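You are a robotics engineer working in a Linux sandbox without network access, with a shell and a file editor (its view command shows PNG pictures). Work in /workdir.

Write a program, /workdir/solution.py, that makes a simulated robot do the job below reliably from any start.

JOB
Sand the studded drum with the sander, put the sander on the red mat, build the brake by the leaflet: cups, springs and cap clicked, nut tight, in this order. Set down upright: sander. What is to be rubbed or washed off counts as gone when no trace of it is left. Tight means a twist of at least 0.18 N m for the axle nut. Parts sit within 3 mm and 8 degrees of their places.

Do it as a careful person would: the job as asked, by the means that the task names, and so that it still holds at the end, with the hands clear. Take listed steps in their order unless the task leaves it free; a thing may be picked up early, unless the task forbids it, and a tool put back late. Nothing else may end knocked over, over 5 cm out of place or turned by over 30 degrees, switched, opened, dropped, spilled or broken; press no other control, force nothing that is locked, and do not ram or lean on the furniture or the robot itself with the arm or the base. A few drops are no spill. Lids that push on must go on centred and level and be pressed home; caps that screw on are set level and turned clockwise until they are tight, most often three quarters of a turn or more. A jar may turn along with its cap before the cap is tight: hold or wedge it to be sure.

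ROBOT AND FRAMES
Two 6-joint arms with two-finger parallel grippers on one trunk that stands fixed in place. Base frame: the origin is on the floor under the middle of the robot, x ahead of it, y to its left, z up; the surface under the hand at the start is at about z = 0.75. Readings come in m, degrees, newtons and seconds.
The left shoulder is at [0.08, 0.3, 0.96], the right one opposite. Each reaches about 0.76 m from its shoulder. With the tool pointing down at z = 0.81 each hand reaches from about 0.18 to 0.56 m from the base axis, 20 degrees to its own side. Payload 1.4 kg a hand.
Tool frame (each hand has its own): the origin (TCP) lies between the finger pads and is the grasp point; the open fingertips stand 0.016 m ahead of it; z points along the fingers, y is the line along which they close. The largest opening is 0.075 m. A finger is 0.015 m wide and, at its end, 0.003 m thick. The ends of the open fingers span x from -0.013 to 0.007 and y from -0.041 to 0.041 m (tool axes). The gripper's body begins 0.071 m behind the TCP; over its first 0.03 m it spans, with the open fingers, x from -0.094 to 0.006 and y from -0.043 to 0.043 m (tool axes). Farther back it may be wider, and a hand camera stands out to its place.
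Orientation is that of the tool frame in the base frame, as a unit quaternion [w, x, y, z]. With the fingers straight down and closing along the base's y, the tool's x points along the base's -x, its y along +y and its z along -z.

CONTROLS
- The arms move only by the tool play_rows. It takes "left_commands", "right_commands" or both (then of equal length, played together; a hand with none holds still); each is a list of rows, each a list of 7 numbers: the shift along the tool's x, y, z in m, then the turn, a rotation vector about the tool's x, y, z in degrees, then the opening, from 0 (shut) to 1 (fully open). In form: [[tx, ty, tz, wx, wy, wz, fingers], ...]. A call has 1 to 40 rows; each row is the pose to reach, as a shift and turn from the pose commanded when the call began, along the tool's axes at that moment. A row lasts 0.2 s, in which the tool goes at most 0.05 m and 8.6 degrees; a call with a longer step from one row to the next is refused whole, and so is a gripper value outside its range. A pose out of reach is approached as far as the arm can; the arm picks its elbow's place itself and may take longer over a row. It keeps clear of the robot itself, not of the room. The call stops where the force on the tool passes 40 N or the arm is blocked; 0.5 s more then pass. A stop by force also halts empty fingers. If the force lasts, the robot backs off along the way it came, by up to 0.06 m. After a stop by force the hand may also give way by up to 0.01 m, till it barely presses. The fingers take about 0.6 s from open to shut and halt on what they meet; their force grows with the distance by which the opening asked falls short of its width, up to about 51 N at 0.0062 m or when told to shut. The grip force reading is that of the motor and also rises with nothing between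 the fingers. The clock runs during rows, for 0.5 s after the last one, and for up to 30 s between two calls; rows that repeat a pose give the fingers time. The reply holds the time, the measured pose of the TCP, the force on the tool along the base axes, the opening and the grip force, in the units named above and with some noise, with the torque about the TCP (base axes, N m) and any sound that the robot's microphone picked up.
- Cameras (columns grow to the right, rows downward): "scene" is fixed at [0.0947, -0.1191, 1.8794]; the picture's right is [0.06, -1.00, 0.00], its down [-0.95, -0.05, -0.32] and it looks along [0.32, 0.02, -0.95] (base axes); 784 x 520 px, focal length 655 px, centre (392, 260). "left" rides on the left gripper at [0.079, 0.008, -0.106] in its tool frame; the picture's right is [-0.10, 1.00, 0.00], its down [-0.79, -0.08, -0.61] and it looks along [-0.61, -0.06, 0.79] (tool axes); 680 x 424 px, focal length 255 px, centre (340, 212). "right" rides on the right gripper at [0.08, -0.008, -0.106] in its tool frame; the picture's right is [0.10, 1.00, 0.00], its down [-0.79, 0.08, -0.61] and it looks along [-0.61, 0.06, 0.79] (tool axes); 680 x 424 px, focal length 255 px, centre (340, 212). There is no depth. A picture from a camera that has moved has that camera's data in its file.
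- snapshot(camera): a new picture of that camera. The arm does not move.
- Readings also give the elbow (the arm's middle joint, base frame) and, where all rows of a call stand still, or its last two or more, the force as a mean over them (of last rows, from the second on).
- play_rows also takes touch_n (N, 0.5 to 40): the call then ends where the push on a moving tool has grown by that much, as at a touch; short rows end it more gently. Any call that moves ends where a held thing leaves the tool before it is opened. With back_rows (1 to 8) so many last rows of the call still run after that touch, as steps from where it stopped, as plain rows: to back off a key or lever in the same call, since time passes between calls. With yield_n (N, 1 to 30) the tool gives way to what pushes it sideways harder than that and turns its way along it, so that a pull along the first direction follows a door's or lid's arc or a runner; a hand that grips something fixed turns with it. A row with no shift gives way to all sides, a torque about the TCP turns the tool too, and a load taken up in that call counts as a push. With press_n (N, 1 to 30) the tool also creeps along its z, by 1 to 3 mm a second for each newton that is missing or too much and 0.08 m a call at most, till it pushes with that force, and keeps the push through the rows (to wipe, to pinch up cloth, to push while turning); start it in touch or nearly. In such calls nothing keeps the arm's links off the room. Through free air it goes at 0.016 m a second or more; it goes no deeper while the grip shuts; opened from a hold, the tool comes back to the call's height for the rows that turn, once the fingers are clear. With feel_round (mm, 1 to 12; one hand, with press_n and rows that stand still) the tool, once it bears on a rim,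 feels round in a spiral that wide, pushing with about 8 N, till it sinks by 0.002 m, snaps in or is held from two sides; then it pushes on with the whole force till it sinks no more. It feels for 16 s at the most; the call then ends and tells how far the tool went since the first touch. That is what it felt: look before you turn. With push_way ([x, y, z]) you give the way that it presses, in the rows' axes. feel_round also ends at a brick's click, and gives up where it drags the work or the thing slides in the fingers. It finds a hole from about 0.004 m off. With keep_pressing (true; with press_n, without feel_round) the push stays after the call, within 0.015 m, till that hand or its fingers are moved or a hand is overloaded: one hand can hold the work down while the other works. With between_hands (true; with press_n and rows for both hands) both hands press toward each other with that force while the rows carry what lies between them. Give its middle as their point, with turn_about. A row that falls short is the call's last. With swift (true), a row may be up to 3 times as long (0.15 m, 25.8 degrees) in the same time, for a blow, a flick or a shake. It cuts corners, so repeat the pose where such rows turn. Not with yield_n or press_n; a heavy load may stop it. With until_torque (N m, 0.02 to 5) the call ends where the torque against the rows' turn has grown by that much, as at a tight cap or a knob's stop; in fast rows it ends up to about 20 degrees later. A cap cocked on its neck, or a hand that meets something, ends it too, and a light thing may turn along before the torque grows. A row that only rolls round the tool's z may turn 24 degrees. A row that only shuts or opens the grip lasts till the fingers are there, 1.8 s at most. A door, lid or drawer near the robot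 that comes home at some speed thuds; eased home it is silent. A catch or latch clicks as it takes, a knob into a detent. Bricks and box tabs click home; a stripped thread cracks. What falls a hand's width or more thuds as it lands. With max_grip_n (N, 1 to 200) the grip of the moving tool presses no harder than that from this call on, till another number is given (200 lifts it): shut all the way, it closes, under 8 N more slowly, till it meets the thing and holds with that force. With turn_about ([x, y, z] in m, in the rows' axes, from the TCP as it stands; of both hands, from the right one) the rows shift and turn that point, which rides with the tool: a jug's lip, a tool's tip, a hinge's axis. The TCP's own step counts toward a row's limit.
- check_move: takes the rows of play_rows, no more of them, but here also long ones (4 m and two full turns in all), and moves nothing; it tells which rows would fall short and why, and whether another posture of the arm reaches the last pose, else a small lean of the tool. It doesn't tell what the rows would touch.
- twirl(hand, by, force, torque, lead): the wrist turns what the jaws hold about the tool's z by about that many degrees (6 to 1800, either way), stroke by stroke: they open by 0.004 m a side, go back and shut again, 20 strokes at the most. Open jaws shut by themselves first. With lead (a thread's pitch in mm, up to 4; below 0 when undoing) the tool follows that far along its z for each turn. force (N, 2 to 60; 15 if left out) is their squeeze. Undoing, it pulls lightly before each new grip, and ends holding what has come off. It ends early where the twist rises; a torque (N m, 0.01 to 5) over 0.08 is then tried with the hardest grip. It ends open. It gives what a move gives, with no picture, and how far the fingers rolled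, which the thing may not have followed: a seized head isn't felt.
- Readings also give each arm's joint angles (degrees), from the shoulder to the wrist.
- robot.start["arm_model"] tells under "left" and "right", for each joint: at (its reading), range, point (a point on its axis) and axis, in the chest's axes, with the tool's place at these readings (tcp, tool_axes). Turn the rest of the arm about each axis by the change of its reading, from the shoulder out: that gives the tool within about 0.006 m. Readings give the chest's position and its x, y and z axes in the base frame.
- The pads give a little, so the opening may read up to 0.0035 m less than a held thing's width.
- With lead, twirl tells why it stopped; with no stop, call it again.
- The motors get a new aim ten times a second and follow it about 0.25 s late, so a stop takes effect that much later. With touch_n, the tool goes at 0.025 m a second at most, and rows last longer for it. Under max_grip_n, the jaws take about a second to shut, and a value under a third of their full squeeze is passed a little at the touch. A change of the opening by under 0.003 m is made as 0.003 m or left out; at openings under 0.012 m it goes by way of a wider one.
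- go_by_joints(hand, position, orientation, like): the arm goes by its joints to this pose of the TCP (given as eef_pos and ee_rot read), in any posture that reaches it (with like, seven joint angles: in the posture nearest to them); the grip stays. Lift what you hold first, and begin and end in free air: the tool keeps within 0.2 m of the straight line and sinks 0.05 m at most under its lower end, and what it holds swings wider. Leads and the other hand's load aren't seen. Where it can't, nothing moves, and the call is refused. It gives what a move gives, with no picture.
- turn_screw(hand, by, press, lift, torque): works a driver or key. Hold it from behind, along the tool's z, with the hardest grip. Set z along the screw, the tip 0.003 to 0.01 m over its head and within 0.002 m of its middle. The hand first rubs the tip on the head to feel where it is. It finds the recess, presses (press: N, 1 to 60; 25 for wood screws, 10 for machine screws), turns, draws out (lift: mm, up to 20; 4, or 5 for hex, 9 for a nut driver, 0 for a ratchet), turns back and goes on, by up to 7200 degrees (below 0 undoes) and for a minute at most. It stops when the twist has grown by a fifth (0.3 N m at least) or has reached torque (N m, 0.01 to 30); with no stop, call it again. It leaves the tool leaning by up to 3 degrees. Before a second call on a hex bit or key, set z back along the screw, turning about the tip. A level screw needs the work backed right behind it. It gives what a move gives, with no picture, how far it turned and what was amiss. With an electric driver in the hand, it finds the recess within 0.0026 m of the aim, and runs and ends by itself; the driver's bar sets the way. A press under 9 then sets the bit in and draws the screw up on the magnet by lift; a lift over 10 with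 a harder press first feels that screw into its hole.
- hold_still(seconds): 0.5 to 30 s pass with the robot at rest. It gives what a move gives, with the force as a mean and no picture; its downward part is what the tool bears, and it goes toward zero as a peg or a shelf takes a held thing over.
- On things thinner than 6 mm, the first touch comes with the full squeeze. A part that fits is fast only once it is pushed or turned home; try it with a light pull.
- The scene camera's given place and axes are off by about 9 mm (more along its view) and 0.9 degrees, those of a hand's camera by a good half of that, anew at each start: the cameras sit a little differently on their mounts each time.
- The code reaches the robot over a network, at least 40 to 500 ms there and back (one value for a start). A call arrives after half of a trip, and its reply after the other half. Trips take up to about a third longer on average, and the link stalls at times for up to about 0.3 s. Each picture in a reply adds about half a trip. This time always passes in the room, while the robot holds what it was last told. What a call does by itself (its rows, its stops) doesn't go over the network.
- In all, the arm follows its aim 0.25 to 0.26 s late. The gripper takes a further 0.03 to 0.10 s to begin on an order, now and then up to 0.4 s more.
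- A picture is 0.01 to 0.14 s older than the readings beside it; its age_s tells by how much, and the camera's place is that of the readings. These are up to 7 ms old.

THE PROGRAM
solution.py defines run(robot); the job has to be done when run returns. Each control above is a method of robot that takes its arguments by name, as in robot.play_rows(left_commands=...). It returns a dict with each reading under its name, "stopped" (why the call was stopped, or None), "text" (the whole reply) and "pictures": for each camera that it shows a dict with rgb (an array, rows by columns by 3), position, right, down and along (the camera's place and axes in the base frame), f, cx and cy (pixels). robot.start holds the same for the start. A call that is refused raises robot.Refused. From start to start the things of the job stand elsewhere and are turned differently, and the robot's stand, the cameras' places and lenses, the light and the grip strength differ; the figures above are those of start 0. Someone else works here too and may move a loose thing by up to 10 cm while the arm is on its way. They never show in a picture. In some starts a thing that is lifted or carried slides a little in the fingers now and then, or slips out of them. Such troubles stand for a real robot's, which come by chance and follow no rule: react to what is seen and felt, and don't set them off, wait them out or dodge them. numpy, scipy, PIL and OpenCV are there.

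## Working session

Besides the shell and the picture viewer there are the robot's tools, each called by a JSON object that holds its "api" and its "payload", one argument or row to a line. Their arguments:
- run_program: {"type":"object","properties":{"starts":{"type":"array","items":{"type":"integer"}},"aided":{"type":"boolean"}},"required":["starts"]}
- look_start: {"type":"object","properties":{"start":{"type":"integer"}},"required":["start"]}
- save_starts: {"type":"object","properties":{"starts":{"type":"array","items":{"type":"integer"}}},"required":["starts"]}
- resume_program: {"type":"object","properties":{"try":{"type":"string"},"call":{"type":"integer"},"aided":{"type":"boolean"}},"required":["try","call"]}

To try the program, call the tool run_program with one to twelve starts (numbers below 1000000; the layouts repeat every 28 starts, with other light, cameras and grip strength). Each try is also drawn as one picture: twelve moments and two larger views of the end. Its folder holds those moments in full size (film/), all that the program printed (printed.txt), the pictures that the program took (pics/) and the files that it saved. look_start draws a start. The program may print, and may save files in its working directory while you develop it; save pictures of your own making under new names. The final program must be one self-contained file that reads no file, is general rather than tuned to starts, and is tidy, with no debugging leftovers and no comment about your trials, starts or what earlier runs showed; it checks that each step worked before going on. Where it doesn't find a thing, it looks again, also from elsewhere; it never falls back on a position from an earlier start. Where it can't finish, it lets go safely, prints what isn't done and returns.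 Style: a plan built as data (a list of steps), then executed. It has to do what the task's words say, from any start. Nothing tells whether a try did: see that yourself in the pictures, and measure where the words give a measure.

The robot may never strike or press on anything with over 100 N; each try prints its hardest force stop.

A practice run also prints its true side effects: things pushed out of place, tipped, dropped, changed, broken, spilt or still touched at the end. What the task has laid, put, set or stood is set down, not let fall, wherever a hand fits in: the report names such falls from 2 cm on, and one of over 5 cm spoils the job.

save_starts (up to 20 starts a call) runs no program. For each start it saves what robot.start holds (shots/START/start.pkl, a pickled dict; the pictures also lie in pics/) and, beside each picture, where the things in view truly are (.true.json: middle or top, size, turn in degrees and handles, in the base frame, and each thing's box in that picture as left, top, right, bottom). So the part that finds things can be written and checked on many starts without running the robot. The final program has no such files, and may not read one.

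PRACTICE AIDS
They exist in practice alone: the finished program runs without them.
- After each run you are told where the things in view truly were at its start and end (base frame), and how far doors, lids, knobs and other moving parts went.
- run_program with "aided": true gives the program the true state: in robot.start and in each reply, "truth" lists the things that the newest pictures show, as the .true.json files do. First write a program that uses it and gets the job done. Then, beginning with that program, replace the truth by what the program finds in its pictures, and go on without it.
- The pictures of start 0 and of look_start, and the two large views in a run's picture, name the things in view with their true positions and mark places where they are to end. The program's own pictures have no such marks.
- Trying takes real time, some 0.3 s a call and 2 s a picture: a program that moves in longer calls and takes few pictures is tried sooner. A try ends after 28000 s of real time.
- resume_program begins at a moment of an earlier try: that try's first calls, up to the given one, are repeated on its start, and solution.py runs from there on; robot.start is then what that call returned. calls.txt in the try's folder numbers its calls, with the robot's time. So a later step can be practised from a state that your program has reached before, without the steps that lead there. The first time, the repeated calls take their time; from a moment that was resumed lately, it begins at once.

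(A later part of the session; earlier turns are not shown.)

```bash
cd /workdir; cat src/j_cell.py src/k_route.py
```

```text
# ---------------------------------------------------------------------------------------------
# The cell: both hands and all known things; looking and travelling.
# ---------------------------------------------------------------------------------------------

# What belongs to the work station, in the plate's frame: two fixtures, and the neighbouring job with its leaflet.
FIXTURES = {RACK: shift(70, 200), STAND: shift(-180, -35)}
KEEP_OUT = np.concatenate([cloud(prism(box(*plan), 0, height, GREY).faces, 8) for plan, height in
                          (((-150, 40, -900, -540), 145), ((80, 260, -1000, -725), 280))])
ROUND_SPINDLE = cloud(prism(ring(25), DECK, SPINDLE_TOP + 20, GREY).faces, 6)   # kept clear of till a hand is measured
LOOSE_IN_HAND = np.array([0.5, 0.1, 0.5, 1.0, 2.5, 0.7])
SLID_IN_HAND = np.array([3.0, 0.3, 3.0, 2.0, 8.0, 2.0])
NUDGED = np.array([8.0, 8.0, 0.0, 0.0, 0.0, 6.0])


def unroll(spring, picture, eye, pose, hiders):
    """A coil looks the same however it is rolled: rolls a spring to where its hooks show, and tells whether it did."""
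    rolls = np.arange(-180, 180, 6)
    points = apply(inv(eye) @ pose @ rx(rolls), HOOK_LINE).reshape(-1, 3)
    redness = np.log(picture.smooth + 8) @ np.float32(PAINTS["red"])
    on, beside = (picture.sample(picture.project(points[:, None] + np.c_[ring(radius), np.zeros(16)]), redness)
                  for radius in (1.1, 4.5))
    ridges = (np.percentile(on, 85, axis=1) - np.percentile(beside, 65, axis=1)) * 2
    shown = (picture.shows(points) & ~hidden(points, apply(inv(eye), hiders))
             & ~hidden(3 * points, apply(inv(eye) @ pose, SPRING_COIL.faces)))
    scores = np.where(shown, ridges.clip(0, 1) - 0.3, 0).reshape(len(rolls), -1).sum(1)
    scores = ndimage.uniform_filter1d(scores, 3, mode="wrap")
    if scores.max() > 1 and abs(rolls[scores.argmax()]) > 20: LOG("roll", rolls[scores.argmax()], float(scores.max()), float(scores[np.abs(rolls) < 20].max()), TT(spring))
    if scores.max() < max(scores[np.abs(rolls) < 20].max(), 0.9) + 1.3:
        return False
    spring.base = spring.base @ rx(rolls[scores.argmax()])
    return True


class Watcher:
    """The fixed camera over the bench."""

    side, held, sights, fingers = "scene", None, [], NO_FACES

    def __init__(self, robot, belief):
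        self.robot, self.belief, self.told = robot, belief, Picture(robot.start["pictures"]["scene"]).told
        belief.reset("scene", [6.0, 6.0, 10.0, 0.7, 0.7, 0.7])

    def camera(self, x):
        return self.belief.stepped(x, "scene", self.told, self.told)

    @property
    def eye(self):
        return self.camera(self.belief.mean)[0]

    def snapshot(self):
        return Picture(self.robot.snapshot(camera="scene")["pictures"]["scene"])


class Cell:
    def __init__(self, robot):
        self.robot, self.belief = robot, Belief()
        self.watcher = Watcher(robot, self.belief)
        self.hands = [Hand(robot, self.belief, side) for side in SIDES]
        self.things, self.plate = [], None
        self.fitted, self.clicked = {}, set()   # the thing in each seat; the things that have clicked home
        self.lost, self.setbacks = set(), 0     # the things that have to be found again; the failed tries at this step

    def add(self, kind, pose, sigma):
        self.things.append(Thing(self.belief, kind, pose, sigma))
        return self.things[-1]

    def the(self, kind):
        return next(thing for thing in self.things if thing.kind is kind)

    @property
    def marks(self):
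        """What shows where the brake is."""
        return [thing for thing in self.things if thing.kind is DRUM and thing.holder is self.plate] or [self.plate]

    def other(self, hand):
        return self.hands[1 - self.hands.index(hand)]

    def room(self, hand, without=()):
        points = [apply(thing.pose, thing.kind.points) for thing in self.things
                  if thing not in without and not isinstance(thing.holder, Hand)]
        if self.other(hand).stays:
            points.append(self.other(hand).points)
        points.append(apply(self.plate.pose, KEEP_OUT) if self.plate else np.zeros((1, 3)))
        if self.plate and not hand.measured:
            points.append(apply(self.plate.pose, ROUND_SPINDLE))
        held = hand.held
        load = apply(inv(hand.pose) @ held.pose, held.kind.points[::len(held.kind.points) // 250 + 1]) if held else np.zeros((0, 3))
        return Room(hand, np.concatenate(points), load)

    def travel(self, hand, goal, jaws=None):
        """Goes to a pose by a free way."""
        if not self.other(hand).parked and not self.other(hand).stays:
            self.park(self.other(hand))
        self.move(hand, goal, jaws)

    def move(self, hand, goal, jaws=None):
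        opening = hand.opening if jaws is None else max(jaws, hand.opening)
        way = self.room(hand).way(hand.pose, goal, opening)
        if way is None:
            raise NoWay(f"no free way for the {hand.side} hand")
        joints = [hand.joints_for(pose) for pose in way]
        hand.parked = False
        trouble = hand.follow(joints + joints[-1:], jaws)
        LOG("moved", hand.side[0], len(joints), np.abs(hand.joints - joints[-1]).max(), np.linalg.norm((hand.pose - goal)[:3, 3]))
        if trouble or np.abs(hand.joints - joints[-1]).max() > 6:
            raise Failed(f"the {hand.side} hand was held up on its way")

    def back_off(self, hand, distance):
        hand.go(self.room(hand).clear_of(hand.pose, distance), 12)
        hand.sync()

    def park(self, hand):
        s = SIDES[hand.side]
        self.move(hand, tool_pose([260, s * 580, 220], s * 55, 28))
        hand.parked = True

    def park_all(self):
        for hand in self.hands:
            if not hand.parked:
                self.park(hand)

    def hiders(self, camera):
        """What of the robot may hide things from a camera."""
        return np.concatenate([hand.body if hand is camera else hand.solid for hand in self.hands])

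    def look(self, hand, things, reach=0, picture=None, least=0.42, spreads=SPREADS, heights=()):
        """Takes a picture and sharpens the belief by it; tells whether the things were where they are thought to be.

        heights: the last of the things is also tried at these, over the place that it was put at.
        """
        picture = picture or hand.snapshot()
        if hand.held in things:
            hand.held.loosen(LOOSE_IN_HAND)
        eye = inv(hand.eye)
        near = [thing for thing in self.things if thing not in things
                and picture.shows(apply(eye @ thing.pose, thing.kind.points[::40])).any()]
        hiders = np.concatenate([self.hiders(hand)] + [apply(thing.pose, thing.kind.shape.faces) for thing in near])

        def fitted(things, reach, limit=8):
            sights = [thing.sight for thing in things] + hand.sights
            lift = np.eye(len(self.belief.mean))[self.belief.blocks[things[-1]]][2]
            fit = max((self.belief.fit(picture, hand.camera, sights, hiders, reach, spreads, lead * lift)
                       for lead in (0, *(heights - lift @ self.belief.mean))),
                      key=lambda fit: fit.scores[len(things) - 1] - fit.surprise / 60)
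            if any(unroll(thing, picture, hand.camera(fit.mean)[0], thing.frame(fit.mean)[0], np.r_[hiders, hand.fingers])
                   for thing in things if thing.kind is SPRING):
                fit = self.belief.fit(picture, hand.camera, sights, hiders, reach, spreads)
            good = fit.surprise < limit and all(score > least - (thing is self.plate) * len(self.fitted) / 100 or count < 15
                                                for score, count, thing in zip(fit.scores, fit.counts, things))
            DEBUG(self, hand, picture, things, fit, good)
            return fit, good

        fit, good = fitted(things, reach, 8 if all(thing.holder or thing is self.plate for thing in things) else 5)
        for loose in things:
            if not good and loose is not self.plate and loose.holder in (None, hand):
                loose.loosen(SLID_IN_HAND if loose.holder else NUDGED)
                fit, good = fitted(sorted(things, key=lambda thing: thing is not loose), max(reach, 16))
        if good:
            self.belief.accept(fit)
        return good


# ---------------------------------------------------------------------------------------------
# Routes: which hand takes a thing by which grasp, and where it is set down for a new grasp.
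# ---------------------------------------------------------------------------------------------

REGRASP_COST = 1.5
FREE_BENCH = box(-215, 100, -390, 340)   # in the plate's frame
BEARING_TOP, COIL_FLAT = 12.0, 4.8
ACROSS_BEARING = ((0, 6.5), (0, -6.5), (8, 0), (-8, 0))


@dataclass
class Leg:
    """One carry: the thing counts as lying at `source` for the grasp, and is put at `target`."""
    hand: Hand
    grasp: Grasp
    source: np.ndarray
    target: np.ndarray
    final: bool


class Holds:
    """The cost of holding a thing at each of some places by each hand and grasp; rough until it is checked."""

    def __init__(self, rooms, pairs, places, spare, costs=0.0, rise=0.0):
        self.rooms, self.pairs, self.places = rooms, pairs, places
        self.openings = np.minimum([grasp.width + spare for _, grasp in pairs], FULL_OPENING)
        self.grasps = np.array([grasp.pose for _, grasp in pairs])
        self.lifts = np.array([shift(z=grasp.above * bool(rise)) for _, grasp in pairs])
        self.costs = np.zeros((*places.shape[:2], len(pairs))) + costs
        for (hand, room), place in itertools.product(rooms.items(), range(len(places))):
            own = np.array([pair[0] is hand for pair in pairs])
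            self.costs[place][:, own] += room.bounds(self.tools(places[place, :, None], own), self.openings[own], rise)
        self.checked = self.costs == np.inf
        self.best = self.costs.min(1)

    def tools(self, poses, pairs):
        return self.lifts[pairs] @ poses @ self.grasps[pairs]

    def turn(self, place, pair):
        return self.costs[place, :, pair].argmin()

    def pose(self, place, pair):
        return self.places[place, self.turn(place, pair)]

    def check(self, place, pair):
        """Makes a cost exact; tells whether it was so already."""
        key = place, self.turn(place, pair), pair
        if self.checked[key]:
            return True
        self.costs[key] += self.rooms[self.pairs[pair][0]].crowding(self.tools(self.places[key[:2]], pair), self.openings[pair]) - 0.15
        self.checked[key], self.best[place, pair] = True, self.costs[place, :, pair].min()
        return False

    def choose(self):
        """The best hand, grasp and pose of the thing for the first place, or None."""
        while not self.check(0, self.best[0].argmin()):
            pass
        pair = self.best[0].argmin()
        LOG("choose", self.best[0, pair], self.pairs[pair][0].side, lean(self.pairs[pair][1].pose))
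        return (*self.pairs[pair], self.pose(0, pair)) if self.best[0, pair] < np.inf else None


def best_hold(cell, thing, grasps, spare):
    rooms = {hand: cell.room(hand, [thing]) for hand in cell.hands}
    pairs = [(hand, grasp) for hand in cell.hands for grasp in grasps]
    costs = [grasp.cost + hand.parked / 2 for hand, grasp in pairs]
    hold = pairs and Holds(rooms, pairs, (thing.pose @ thing.kind.turns)[None], spare, costs).choose()
    if not hold:
        raise Failed(f"no hand can get at the {thing.kind.name}") if thing in cell.fitted.values() else Lost(thing, "is out of reach")
    return hold


def bench_spots(cell, thing, allowed=lambda spot: True):
    """Poses in which a thing can lie on an open part of the bench, each with its cost."""
    others = np.concatenate([apply(other.pose, other.kind.points[::4])[:, :2] for other in cell.things if other is not thing])
    size = np.linalg.norm(thing.kind.points - thing.kind.middle, axis=1).max()
    low, high = FREE_BENCH[0] + size / 3, FREE_BENCH[2] - size / 3
    grid = apply(cell.plate.pose, np.mgrid[low[0]:high[0]:15, low[1]:high[1]:15, 0:1].reshape(3, -1).T)[:, :2]
    space = cKDTree(others).query(grid)[0] - size
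    reach = np.min([np.abs(np.linalg.norm(grid - shoulder(side)[:2], axis=1) - 380) for side in SIDES], 0)
    costs = np.clip(1 - space / 45, 0, None)
    spots, taken = [], []
    for k in np.argsort(costs + reach / 400):
        if space[k] > 8 and len(taken) < 10 and all(np.linalg.norm(grid[k] - place) > 70 for place in taken) and allowed(grid[k]):
            taken.append(grid[k])
            yaws = np.arange(0, 360 / (2 if thing.kind in (CYLINDER, SANDER) else 1), 30) if len(thing.kind.turns) < 4 else [0]
            spots += [(shift(*grid[k]) @ rz(yaw) @ lying(thing.kind, 0), costs[k]) for yaw in yaws]
    return spots


def spots_for(cell, thing):
    """Where a thing can be set down for a new grasp."""
    kind = thing.kind
    spots = bench_spots(cell, thing)
    if kind is CYLINDER:
        spots += [(cell.plate.pose @ shift(x, y, DECK) @ rz(yaw), 0.5)
                  for x in (-30, 30) for y in (-42, 42) for yaw in range(0, 180, 15)]
    if kind is SPRING:
        spots += [(pose @ rx(48), cost) for pose, cost in spots[:36]]
        for bearing in (other for other in cell.things if other.kind is BEARING and not other.holder):
            room, top = cell.room(cell.hands[0], [thing, bearing]), shift(*apply(bearing.pose, [0, 0, BEARING_TOP + COIL_FLAT]))
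            poses = [top @ rz(yaw) @ shift(*aside) @ rx(roll)
                     for roll, end in ((0, 180), (60, 360)) for yaw in range(0, end, 30) for aside in ACROSS_BEARING]
            spots += [(pose, 0.3) for pose in poses if room.gap(apply(pose, kind.points[::5])) > 8]
    return spots


def route(cell, thing, goals, rise, strictness=4.0):
    """The first leg of the best way to bring a thing to one of some poses, or None; seats are entered from a rise."""
    kind, holder = thing.kind, thing.holder
    rooms = {hand: cell.room(hand, [thing]) for hand in cell.hands}
    pairs = [(hand, grasp) for hand in cell.hands for grasp in kind.grasps]
    if holder in cell.hands:
        pairs += [(holder, holder.grasp), (holder, replace(holder.grasp, pose=inv(thing.pose) @ holder.pose))]
    own_costs = np.array([grasp.cost for _, grasp in pairs])
    last_costs = np.array([grasp.last for _, grasp in pairs])
    ends = Holds(rooms, pairs, np.array([goals]), *((3, last_costs, rise) if rise else (kind.spare,)))
    first = Holds(rooms, pairs, (thing.pose @ kind.turns)[None], kind.spare, own_costs)
    if holder in cell.hands:
        first.costs[:], first.checked[:] = np.inf, True
        first.costs[0, 0, -2:] = strictness * (0.2 if holder.grasp.above else 1), 0   # as it was meant, and as it is
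        if twist(pairs[-1][1].pose, holder.grasp.pose) > 25:
            first.costs[0, 0, -2] = np.inf
        first.best = first.costs.min(1)
    spots, spot_costs = zip(*spots_for(cell, thing))
    stops = Holds(rooms, pairs, np.array(spots)[:, None] @ kind.turns, kind.spare)
    retake = np.where(np.arange(len(pairs)) < 2 * len(kind.grasps), own_costs, np.inf)
    for count in itertools.count():
        to_go, tables = ends.best[0], []
        for _ in range(3):
            takes = stops.best + (retake + to_go)
            puts = stops.best + (takes.min(1) + spot_costs + REGRASP_COST)[:, None]
            tables.append((to_go, takes, puts))
            to_go = np.minimum(to_go, puts.min(0))
        pair = (first.best[0] + to_go).argmin()
        total = first.best[0, pair] + to_go[pair]
        if total == np.inf:
            return None
        steps = [(first, 0, pair)]
        for direct, takes, puts in tables[::-1]:
            if puts[:, pair].min() < direct[pair]:
                spot = puts[:, pair].argmin()
                steps += [(stops, spot, pair), (stops, spot, takes[spot].argmin())]
                pair = steps[-1][2]
        steps.append((ends, 0, pair))
        if all([holds.check(place, pair) for holds, place, pair in steps]):
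            holds, place, pair = steps[1]
            LOG("route", kind.name, total, count, *[f"{pairs[p][0].side[0]}{p % len(kind.grasps)}@{h.pose(s, p)[:3, 3].round().astype(int)}:{h.best[s, p]:.1f}" for h, s, p in steps])
            return Leg(*pairs[pair], first.pose(0, pair), holds.pose(place, pair), holds is ends)
```

```bash
cd /workdir; cat src/g_hand.py src/h_room.py
```

```text
# ---------------------------------------------------------------------------------------------
# A hand: where it truly is, and how its soft, sticky joints are brought to a pose.
# ---------------------------------------------------------------------------------------------

FULL_OPENING = 75.0
JOINT_RANGE = np.array([[-140, -80, 24, -84, 8, -114], [80, 112, 170, 84, 172, 114]])
USUAL_TORQUES = np.array([0, 9, 5, 0.7, 0, 0])
PLAY = 0.18
ERROR_SIGMA = np.array([[1.0, 0.8, 0.8, 2.2, 1.8, 2.2],       # of the joints' zeros
                        [0.0, 0.03, 0.04, 0.15, 0.15, 0.2],   # of their bend under 1 N m
                        [0.04, 0.03, 0.02, 0.02, 0.04, 0.04]])  # of their backlash
ERROR_MEAN = np.array([[0.0] * 6, [0.0, 0.045, 0.03, 0.6, 0.7, 0.3], [0.16, 0.04, 0.0, 0.0, 0.07, 0.06]])
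WOBBLE = np.array([0.05, 0.04, 0.05, 0.12, 0.12, 0.12])
REACH_ERROR = (-3.0, 2.5)   # mean and spread

# z; x of the edge on the camera's side and of the far edge; y of the inner and the outer face
FINGER_SECTIONS = [(-49, 6.3, -67.1, 3.1, 23.4), (-39, 6.3, -56.2, 2.6, 19.3), (-27, 6.3, -44.4, 2.0, 14.3),
                   (-15, 6.3, -33.5, 1.5, 9.0), (-3, 6.2, -23.1, 0.95, 6.0), (7, 6.2, -14.6, 0.5, 4.5),
                   (14, 6.2, -8.6, 0.2, 3.2), (16, 5.5, -6.2, 0.3, 2.9), (17, 4.2, -4.1, 0.6, 2.3)]
FINGERS = {s: loft([[(x, s * y, z) for x, y in [(far, inner), (near, inner), (near, outer), (far, outer)][::s]]
                    for z, near, far, inner, outer in FINGER_SECTIONS], BLACK, ends=(0, 1)) for s in (1, -1)}
PALM = (prism(box(-95, 8, -66, 66), -84, -49, BLACK) + prism(box(-85, -10, -34, 34), -250, -84, BLACK)).faces
STALK = (prism(box(0, 70, -10, 10), -126, -102, BLACK) + prism(box(62, 104, -32, 32), -134, -92, BLACK)).faces
BEAM = prism(ring(48, 6), -0.15, 1.15, BLACK).faces


def read_pose(reply, side):
    pose = shift(*np.array(reply[f"{side}_eef_pos"]) * 1000 - BENCH)
    pose[:3, :3] = Rotation.from_quat(np.roll(reply[f"{side}_ee_rot"], -1)).as_matrix()
    return pose


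class Gripper:
    """Where a hand, its fingers and its camera truly are, given the readings."""

    def __init__(self, belief, side, start):
        self.belief, self.side = belief, side
        self.mount = inv(read_pose(start, side)) @ Picture(start["pictures"][side]).told
        self.joints, self.slack = np.delete(start[f"{side}_joint angles"], 2), np.zeros(6)
        self.opening = FULL_OPENING
        self.weight, self.bears = 0.0, np.zeros(3)   # of the load, and where on the tool it hangs
        self.push = np.zeros(3)                      # the force that the tool is to put on what it touches
        self.forget()
        self.read(start)

    def forget(self):
        """Begins with what holds for any such arm. Pictures do not tell how far out things are, all together; its reach does."""
        belief, side, joints = self.belief, self.side, self.joints
        belief.reset((side, "errors"), ERROR_SIGMA.ravel(), ERROR_MEAN.ravel())
        belief.reset((side, "wobble"), WOBBLE)
        belief.reset((side, "foot"), [4.0, 3.0, 2.0, 0.3, 0.5, 0.0])
        belief.reset((side, "mount"), [3.2, 3.2, 5.5, 0.3, 0.3, 0.3])
        belief.reset((side, "jaws"), [0.2])
        usual = tool_pose([*shoulder(side)[:2] + [480, 0], 80], 0, 35)
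        self.joints = inverse(side, usual)
        self.terms = self.error_terms(self.joints, np.zeros(6))
        pose, motion = self.frame(belief.mean)
        belief.tell((adjoint(shift(*-pose[:3, 3])) @ motion)[0], usual[0, 3] - pose[0, 3] + REACH_ERROR[0], REACH_ERROR[1])
        self.joints, self.terms, self.measured = joints, self.error_terms(joints, self.slack), False

    def read(self, reply, way=()):
        """Takes in a reply; way: joint angles that the arm has passed since the last one."""
        joints = inverse(self.side, read_pose(reply, self.side))
        told = np.delete(reply[f"{self.side}_joint angles"], 2)
        if not np.abs(joints - told).max() < 0.5:
            joints = told
        steps = np.diff([self.joints, *way, joints], axis=0)
        for step in steps:
            self.slack = np.clip(self.slack + step / PLAY, -1, 1)
        kept = np.exp(-np.abs(steps).sum(0) / 12)
        self.belief.fade((self.side, "wobble"), kept, WOBBLE * np.sqrt(1 - kept ** 2))
        opening = reply[f"{self.side}_opening"] * 1000
        if opening != self.opening:
            self.belief.reset((self.side, "jaws"), [0.1 if opening > FULL_OPENING - 0.5 else 0.4 if opening else 3.0])
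        self.joints, self.opening = joints, opening
        self.force = np.array(reply[f"{self.side}_ft_force"])
        self.torque = np.array(reply[f"{self.side}_wrist_torque"])
        self.terms = self.error_terms(joints, self.slack)

    def burden(self, joints):
        """The torques on the joints from the load and from the push."""
        point = apply(forward(self.side, joints), self.bears)
        return joint_torques(self.side, joints, -self.weight * UP - self.push, point)

    def error_terms(self, joints, slack):
        torques = weight_torques(self.side, joints) + self.burden(joints) - USUAL_TORQUES
        return np.hstack([np.eye(6), np.diag(torques), -np.diag(slack)])

    def error(self, x):
        blocks = self.belief.blocks
        return self.terms @ x[blocks[self.side, "errors"]] + x[blocks[self.side, "wobble"]]

    def frame(self, x):
        links = link_poses(self.side, self.joints + self.error(x))
        motion, turns = np.zeros((6, len(x))), screws(self.side, links)
        motion[:, self.belief.blocks[self.side, "errors"]] = turns @ self.terms
        motion[:, self.belief.blocks[self.side, "wobble"]] = turns
        motion[:, self.belief.blocks[self.side, "foot"]] = adjoint(shift(*shoulder(self.side)))
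        return self.foot(x) @ links[-1], motion

    def foot(self, x):
        place = shift(*shoulder(self.side))
        return place @ step_pose(x[self.belief.blocks[self.side, "foot"]]) @ inv(place)

    def camera(self, x):
        return self.belief.stepped(x, (self.side, "mount"), self.mount, self.mount, self.frame)

    def finger(self, sign, x):
        (pose, motion), block = self.frame(x), self.belief.blocks[self.side, "jaws"]
        motion[:3, block] = sign * pose[:3, 1:2] / 2
        return pose @ shift(y=sign * (self.opening + x[block][0]) / 2), motion

    @property
    def pose(self):
        return self.frame(self.belief.mean)[0]

    @property
    def eye(self):
        return self.camera(self.belief.mean)[0]

    @property
    def body(self):
        return apply(self.pose, PALM)

    @property
    def fingers(self):
        return np.concatenate([apply(sight.frame(self.belief.mean)[0], sight.shape.faces) for sight in self.sights])

    @property
    def solid(self):
        """All of the hand and the arm that may hide things from another camera."""
        joints = [link[:3, 3] for link in link_poses(self.side, self.joints)[1:5]]
        arm = [apply(along(*pair), BEAM * [1, 1, np.linalg.norm(pair[1] - pair[0])]) for pair in itertools.pairwise(joints)]
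        return np.concatenate([self.body, apply(self.pose, STALK), self.fingers, *arm])

    @property
    def sights(self):
        return [Sight(shape, functools.partial(self.finger, sign)) for sign, shape in FINGERS.items()]


ROWS_PER_CALL, ROW_SHIFT, ROW_TURN = 40, 42.0, 7.5
FRICTION = np.array([0.3, 0.9, 0.6, 0.55, 0.5, 0.45])           # how far each joint trails its aim
STIFFNESS = np.array([1.4, 1.4, 1.4, 0.175, 0.175, 0.175])       # N m for each degree that it trails


class Failed(Exception):
    """A step did not work."""


class Lost(Failed):
    """A thing is not where it was thought to be."""

    def __init__(self, thing, words="is not where it should be"):
        super().__init__(f"the {thing.kind.name} {words}")
        self.thing = thing


class Hopeless(Failed):
    """It is of no use to try the step again."""


class NoWay(Failed):
    """A hand has not moved, as there is no free way."""


def between(first, second, share):
    """The pose that is a share of the way from one pose to another."""
    return first @ step_pose(share * pose_step(inv(first) @ second))


def row_count(first, second, pace):
    step = pose_step(inv(first) @ second)
    return max(np.linalg.norm(step[:3]) / min(pace, ROW_SHIFT), np.linalg.norm(step[3:]) / ROW_TURN)


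class Hand(Gripper):
    stays = False   # where it is, while the other one moves

    def __init__(self, robot, belief, side):
        super().__init__(belief, side, robot.start)
        self.robot, self.aim, self.jaws, self.synced = robot, self.joints.copy(), FULL_OPENING, False
        self.ahead, self.bias = np.zeros(6), np.zeros(6)
        self.held, self.grasp, self.parked, self.clicks = None, None, False, 0
        self.shunned = []   # poses at which something has not worked

    def joints_for(self, pose, short=7.0):
        """The readings at which the tool is truly at a pose, or falls a little short of it."""
        joints = inverse(self.side, inv(self.foot(self.belief.mean)) @ pose, short)
        if np.isnan(joints).any():
            raise Failed(f"the {self.side} arm is too short")
        errors = self.belief.mean[self.belief.blocks[self.side, "errors"]]
        return joints - self.error(self.belief.mean) - (self.error_terms(joints, self.slack) - self.terms) @ errors

    def play(self, aims, jaws=None, **options):
        """Sends joint aims as rows, and tells why the robot stopped, if it did."""
        self.jaws = self.jaws if jaws is None else float(np.clip(jaws, 0, FULL_OPENING))
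        rows, stride = [], 3.0 if options.get("swift") else 1.05
        for ends in itertools.pairwise([self.aim, *np.clip(aims, JOINT_RANGE[0] - 4, JOINT_RANGE[1] + 3)]):
            for count in itertools.count(2):
                way = np.linspace(*ends, count)
                if all(row_count(*step, ROW_SHIFT) < stride for step in itertools.pairwise(forward(self.side, way))):
                    break
            rows += list(way[1:])
        for first in range(0, len(rows), ROWS_PER_CALL):
            batch = np.array(rows[first:first + ROWS_PER_CALL])
            origin = inv(forward(self.side, self.aim))
            commands = [[*pose_step(origin @ forward(self.side, aim)) / [1e3, 1e3, 1e3, 1, 1, 1], self.jaws / FULL_OPENING]
                        for aim in batch]
            reply = self.call(self.robot.play_rows, **{f"{self.side}_commands": np.array(commands).tolist()}, **options)
            way = list(itertools.accumulate(batch, lambda q, aim: np.clip(q, aim - FRICTION, aim + FRICTION),
                                            initial=self.joints))
            self.read(reply, way if not reply["stopped"] and np.abs(batch - self.aim).max() > 4 else ())
            self.aim = batch[-1]
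            trouble = reply["stopped"] or next((reply[key] for key in reply if "out of reach" in key), None)
            if trouble:
                self.aim, self.synced = self.joints.copy(), False
            self.check_hold()
            if trouble:
                return trouble
        return None

    def call(self, control, **arguments):
        try:
            self.reply = control(**arguments)
        except self.robot.Refused as refusal:
            raise Failed(f"the {self.side} arm refused a move: {refusal}") from None
        self.clicks += "snap" in str(self.reply.get("heard"))
        return self.reply

    def check_hold(self):
        if self.held and (self.opening < max(self.grasp.width - 7, self.grasp.width / 3) or "left the tool" in str(self.reply["stopped"])):
            thing, self.held = self.held, None
            raise Lost(thing)

    def jump(self, aim):
        """Gives the robot a joint aim outright, and tells why it stopped, if it did."""
        pose = forward(self.side, aim)
        quaternion = np.roll(Rotation.from_matrix(pose[:3, :3]).as_quat(), 1)
        try:
            self.read(self.call(self.robot.go_by_joints, hand=self.side, position=((pose[:3, 3] + BENCH) / 1000).tolist(),
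                                orientation=quaternion.tolist(), like=np.insert(aim, 2, 0).tolist()))
        except Failed:
            return self.read(self.call(self.robot.hold_still, seconds=0.5)) if self.stays else self.play([aim])
        self.synced = not self.reply["stopped"]
        self.aim = aim if self.synced else self.joints.copy()
        self.check_hold()
        return self.reply["stopped"]

    def relax(self):
        """Stops pushing, and stays where it is."""
        self.push = np.zeros(3)
        self.follow([self.joints])

    def sync(self):
        """In free air: the robot's own aim is unknown after a stop."""
        if not self.synced:
            self.jump(self.aim)

    @property
    def friction(self):
        """The shoulder sticks the more, the more it bears."""
        return FRICTION + 0.06 * (weight_torques(self.side, self.joints)[1] - 8.5) * np.eye(6)[1]

    def lead(self, way):
        """Aims that draw the joints along a way: each runs ahead by its friction and by its burden."""
        aims, friction = [], self.friction
        for last, joints in zip([self.joints, *way], way):
            self.ahead = np.clip(self.ahead + 6 * (joints - last), -friction, friction)
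            aims.append(joints + self.ahead + self.bias - self.burden(joints) / STIFFNESS)
        return aims

    def follow(self, way, jaws=None, **options):
        return self.play(self.lead(way), jaws, **options)

    def line(self, goal, pace=ROW_SHIFT, start=None):
        """The joint readings along a straight line to a pose."""
        start = self.pose if start is None else start
        count = max(1, int(np.ceil(row_count(start, goal, pace))))
        return [self.joints_for(between(start, goal, k / count)) for k in range(1, count + 1)]

    def go(self, goal, pace=ROW_SHIFT, jaws=None, **options):
        return self.follow(self.line(goal, pace), jaws, **options)

    def settle(self, goal, point=(0, 0, 0), tolerance=(1.0, 1.0), tries=6):
        """Brings a point of the tool to where a pose has it, within tolerances sideways and in height."""
        bias = self.bias
        for attempt in range(tries + 1):
            miss = apply(goal, point) - apply(self.pose, point)
            off = max(np.hypot(*miss[:2]) / tolerance[0], abs(miss[2]) / tolerance[1])
            if off < 1 or attempt == tries:
                self.bias = self.bias if off < 2.5 else bias   # else it was not friction that held it up
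                return off
            self.play([self.nudge(self.joints_for(goal))])

    def nudge(self, target):
        """The aim that works the joints, which have stuck short of a target, on towards it."""
        error, friction = target - self.joints, self.friction
        self.ahead = np.clip(np.where(error * self.ahead < 0, 0.4 * self.ahead, self.ahead) + 3 * error, -friction, friction)
        self.bias = np.clip(self.bias + np.where(np.abs(self.ahead) == friction, 0.3 * error.clip(-1, 1), 0), -1.2, 1.2)
        return target + self.ahead + self.bias - self.burden(target) / STIFFNESS

    @property
    def points(self):
        """Points all over the hand and the forearm."""
        elbow, wrist, swing = (link[:3, 3] for link in link_poses(self.side, self.joints)[2:5])
        centres = np.r_[apply(self.pose, HAND_BALLS[:, :3]), np.linspace(elbow, wrist, 8), [swing]]
        radii = np.r_[HAND_BALLS[:, 3], [ARM_RADIUS] * 9]
        skin = centres[:, None] + radii[:, None, None] * ALL_ROUND
        return np.r_[skin.reshape(-1, 3), apply(self.pose, finger_points(self.opening))]

    def snapshot(self):
        return Picture(self.robot.snapshot(camera=self.side)["pictures"][self.side])


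def tool_pose(position, yaw, pitch, roll=0.0):
    """The fingers point down, then are raised by pitch towards the heading yaw."""
    return shift(*position) @ rz(yaw) @ ry(180 - pitch) @ rz(roll)


# ---------------------------------------------------------------------------------------------
# Room: what stands in the arms' way, and ways round it.
# ---------------------------------------------------------------------------------------------


def cloud(faces, spacing=3.0):
    """Points all over some triangles."""
    counts = np.ceil(np.linalg.norm(faces - np.roll(faces, 1, 1), axis=2).max(1) / spacing + 1e-6).astype(int)
    points = []
    for n in np.unique(counts):
        shares = np.array([(i, j, n - i - j) for i in range(n + 1) for j in range(n + 1 - i)]) / n
        points.append((shares @ faces[counts == n]).reshape(-1, 3))
    points = np.concatenate(points)
    return points[np.unique(np.round(points / spacing * 1.2).astype(int), axis=0, return_index=True)[1]]


FINGER_CLOUDS = {s: np.r_[cloud(shape.faces[shape.faces[..., 2].min(1) > -4], 2.2), cloud(shape.faces, 7)]
                 for s, shape in FINGERS.items()}
FINGER_CORNERS = np.unique(FINGERS[1].faces.reshape(-1, 3), axis=0)
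HAND_BALLS = np.array([(x, y, -86, 15) for x in np.linspace(-81, -7, 6) for y in np.linspace(-30, 30, 5)]
                      + [(x, y, -62, 9) for x in np.linspace(-72, -3, 6) for y in (-25, 25)]
                      + [(-44, y, z, 38) for y, z in ((-12, -115), (12, -115), (0, -140), (0, -166))]
                      + [(x, 0, -114, 14) for x in (10, 30, 50)] + [(84, y, -112, 24) for y in (-8, 8)], float)
ALL_ROUND = unit(cloud(prism(box(-1, 1, -1, 1), -1, 1, GREY).faces, 0.6))
ARM_RADIUS, WAY_MARGIN = 42.0, 18.0
PLATFORM = np.array([168.0, 132.0])   # x of the front edge and z of the top of the robot's own stand


def finger_points(opening):
    return np.concatenate([points + [0, s * opening / 2, 0] for s, points in FINGER_CLOUDS.items()])


def finger_height(poses, opening):
    """How high the fingers' lowest point is over the bench."""
    up = poses[..., 2, :3].copy()
    up[..., 1] = -np.abs(up[..., 1])
    return (up @ FINGER_CORNERS.T).min(-1) + up[..., 1] * opening / 2 + poses[..., 2, 3]


def way_back(pose):
    """The way back from a pose of the tool: as upright as the jaws allow."""
    closing = pose[..., :3, 1]
    return unit(UP - closing * closing[..., 2:])


def backed(pose, distance):
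    moved = pose.copy()
    moved[..., :3, 3] += way_back(pose) * distance
    return moved


def strain(joints):
    """The cost of a posture: near the arm's full stretch, near a joint's end, or far twisted."""
    room = np.minimum(joints - JOINT_RANGE[0], JOINT_RANGE[1] - joints)
    ends = (np.clip(1 - room / [20, 20, 35, 20, 20, 15], 0, 1) ** 2).sum(-1) * 3
    return np.nan_to_num(ends + np.abs(joints[..., 4] - 90) / 90 + np.abs(joints[..., 5]) / 150, nan=np.inf, posinf=np.inf)


class Room:
    """The obstacles for one hand, as points; load: points of what it holds, in the tool's frame."""

    def __init__(self, hand, points, load=np.zeros((0, 3))):
        self.side, self.load, self.shunned = hand.side, load, hand.shunned
        self.unfoot, self.error = inv(hand.foot(hand.belief.mean)), hand.error(hand.belief.mean)
        self.tree = cKDTree(points, balanced_tree=False, compact_nodes=True)

    def gap(self, points, radii=0.0, far=20.0):
        bound = far + np.max(radii)
        distances = self.tree.query(points, eps=0.05, distance_upper_bound=bound)[0]
        return (distances.clip(0, bound) - radii).min(-1, initial=far)

    def joints(self, poses):
        """The joint angles for poses; NaN where the arm cannot take them or the hand meets the robot or the bench."""
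        joints = inverse(self.side, self.unfoot @ poses)
        both = np.stack([joints, joints - self.error])
        fits = np.asarray(((both > JOINT_RANGE[0] + 2) & (both < JOINT_RANGE[1] - 2)).all((0, -1)))
        centres, radii = apply(poses[fits], HAND_BALLS[:, :3]), HAND_BALLS[:, 3]
        stand = np.linalg.norm(np.maximum(centres[..., ::2] - PLATFORM, 0), axis=-1)
        foot = np.linalg.norm(np.maximum(centres - shoulder(self.side), [-np.inf, -np.inf, 0]), axis=-1) - 108
        fits[fits] = (np.minimum.reduce([stand, foot, centres[..., 2] + 8]) - radii).min(-1) > 3
        return np.where(fits[..., None], joints, np.nan)

    def arm_gap(self, poses, joints):
        elbow, wrist, swing = (link[..., :3, 3] for link in link_poses(self.side, joints)[2:5])
        centres = np.concatenate([np.linspace(elbow, wrist, 8), np.linspace(wrist, swing, 3)[1:]])
        return np.minimum(self.gap(np.moveaxis(centres, 0, -2), ARM_RADIUS),
                          self.gap(apply(poses, HAND_BALLS[:, :3]), HAND_BALLS[:, 3]))

    def free(self, poses, opening):
        """The least free space round the arm, the fingers and the load, for each of some poses."""
        joints = self.joints(poses)
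        points = apply(poses, np.r_[finger_points(opening)[::3], self.load])
        gaps = np.minimum.reduce([self.arm_gap(poses, np.nan_to_num(joints)), self.gap(points), points[..., 2].min(-1)])
        return np.where(np.isnan(joints).any(-1), -100.0, gaps)

    def bounds(self, poses, opening, rise=0.0):
        """What speaks against the tool's being at poses, and some way above them, as far as the arm and the bench go."""
        height = finger_height(poses, opening)
        costs, open_ones = np.full(height.shape, np.inf), (height > -0.6) & (poses[..., 2, 2] < -0.1)
        costs[open_ones] = strain(self.joints(poses[open_ones])) + np.clip(1 - height[open_ones] / 1.5, 0, None) / 2
        open_ones = costs < np.inf
        costs[open_ones] += np.where(np.isnan(self.joints(backed(poses[open_ones], 25))).any(-1), np.inf, 0)
        if rise:
            costs[open_ones] = np.maximum(costs[open_ones], strain(self.joints(shift(z=rise) @ poses[open_ones])))
        return costs

    def crowding(self, pose, opening):
        """What speaks against a pose, and the way to it, for the things around."""
        arm = self.arm_gap(pose, self.joints(pose))
        if arm < 3:
            return np.inf
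        fingers = self.gap(apply(np.stack([pose, backed(pose, 10)]), finger_points(opening)), far=6).min()
        likeness = sum(np.exp(-np.square(pose_step(inv(other) @ pose) / [30, 30, 30, 15, 15, 15]).sum()) for other in self.shunned)
        return np.inf if fingers < 1.4 else 2 * max(1 - arm / 15, 0) + 2 * max(1 - fingers / 5, 0) + 2 * likeness

    def raised(self, pose, height, opening=None):
        """The pose at no less than a height, moved aside as far as the arm and, given an opening, the room need."""
        asides = np.r_[[[0, 0]], *(ring(radius, 8) for radius in (15, 35, 60, 100, 140))]
        outward = rz(heading(pose[:3, 3] - shoulder(self.side)))
        poses = np.repeat(pose[None], len(asides), 0)
        poses[:, :3, 3] += apply(outward, np.c_[asides, np.full(len(asides), max(height - pose[2, 3], 0))])
        costs = np.linalg.norm(asides, axis=1) + np.where(np.isnan(self.joints(poses)).any(1), np.inf, 0)
        near = np.argsort(costs, kind="stable")[:17]
        if opening is not None and costs[near[0]] < np.inf:
            costs[near] -= 4 * self.free(poses[near], opening)
        return poses[near[costs[near].argmin()]] if costs[near[0]] < np.inf else pose

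    def clear_of(self, pose, distance):
        """The pose drawn back from a grasp by a distance, or by as much of it as the arm can."""
        poses = np.array([backed(pose, share * distance) for share in (1, 0.85, 0.7, 0.5, 0.3, 0)])
        return poses[np.isnan(self.joints(poses)).any(1).argmin()]

    def stretch(self, first, second):
        """Poses between two, evenly spread in the joints."""
        ends = inverse(self.side, self.unfoot @ np.stack([first, second]))
        if np.isnan(ends).any():
            return second[None]
        count = int(max(row_count(first, second, 20), np.abs(ends[1] - ends[0]).max() / 5)) + 1
        return inv(self.unfoot) @ forward(self.side, np.linspace(*ends, count + 1)[1:])

    def way(self, start, goal, opening):
        """Poses that lead to a goal, as low as the room allows; None if there is no way."""
        ends = np.stack([start, goal])
        spaces = self.free(ends, opening)
        if spaces[1] < -5:
            return None
        best, least = None, -15.0
        for height in [None, *np.arange(ends[:, 2, 3].min() + 25, 380, 25)]:
            stops = [start, goal] if height is None else [start, *(self.raised(end, height, opening) for end in ends), goal]
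            poses = np.concatenate([self.stretch(*pair) for pair in itertools.pairwise(stops)])
            distances = np.linalg.norm(poses[:, None, :3, 3] - ends[:, :3, 3], axis=2)
            needed = np.where(spaces > -100, spaces - 3 + 0.25 * distances, np.where(distances < 30, -100, WAY_MARGIN))
            gaps = self.free(poses, opening)
            spare = (gaps - needed.min(1).clip(None, WAY_MARGIN)).min()
            if spare >= 0:
                return poses
            if spare > least + 1 and gaps.min() > min(spaces.min() - 2, 3):
                best, least = poses, spare
        LOG("NARROW", least, spaces)
        return best
```

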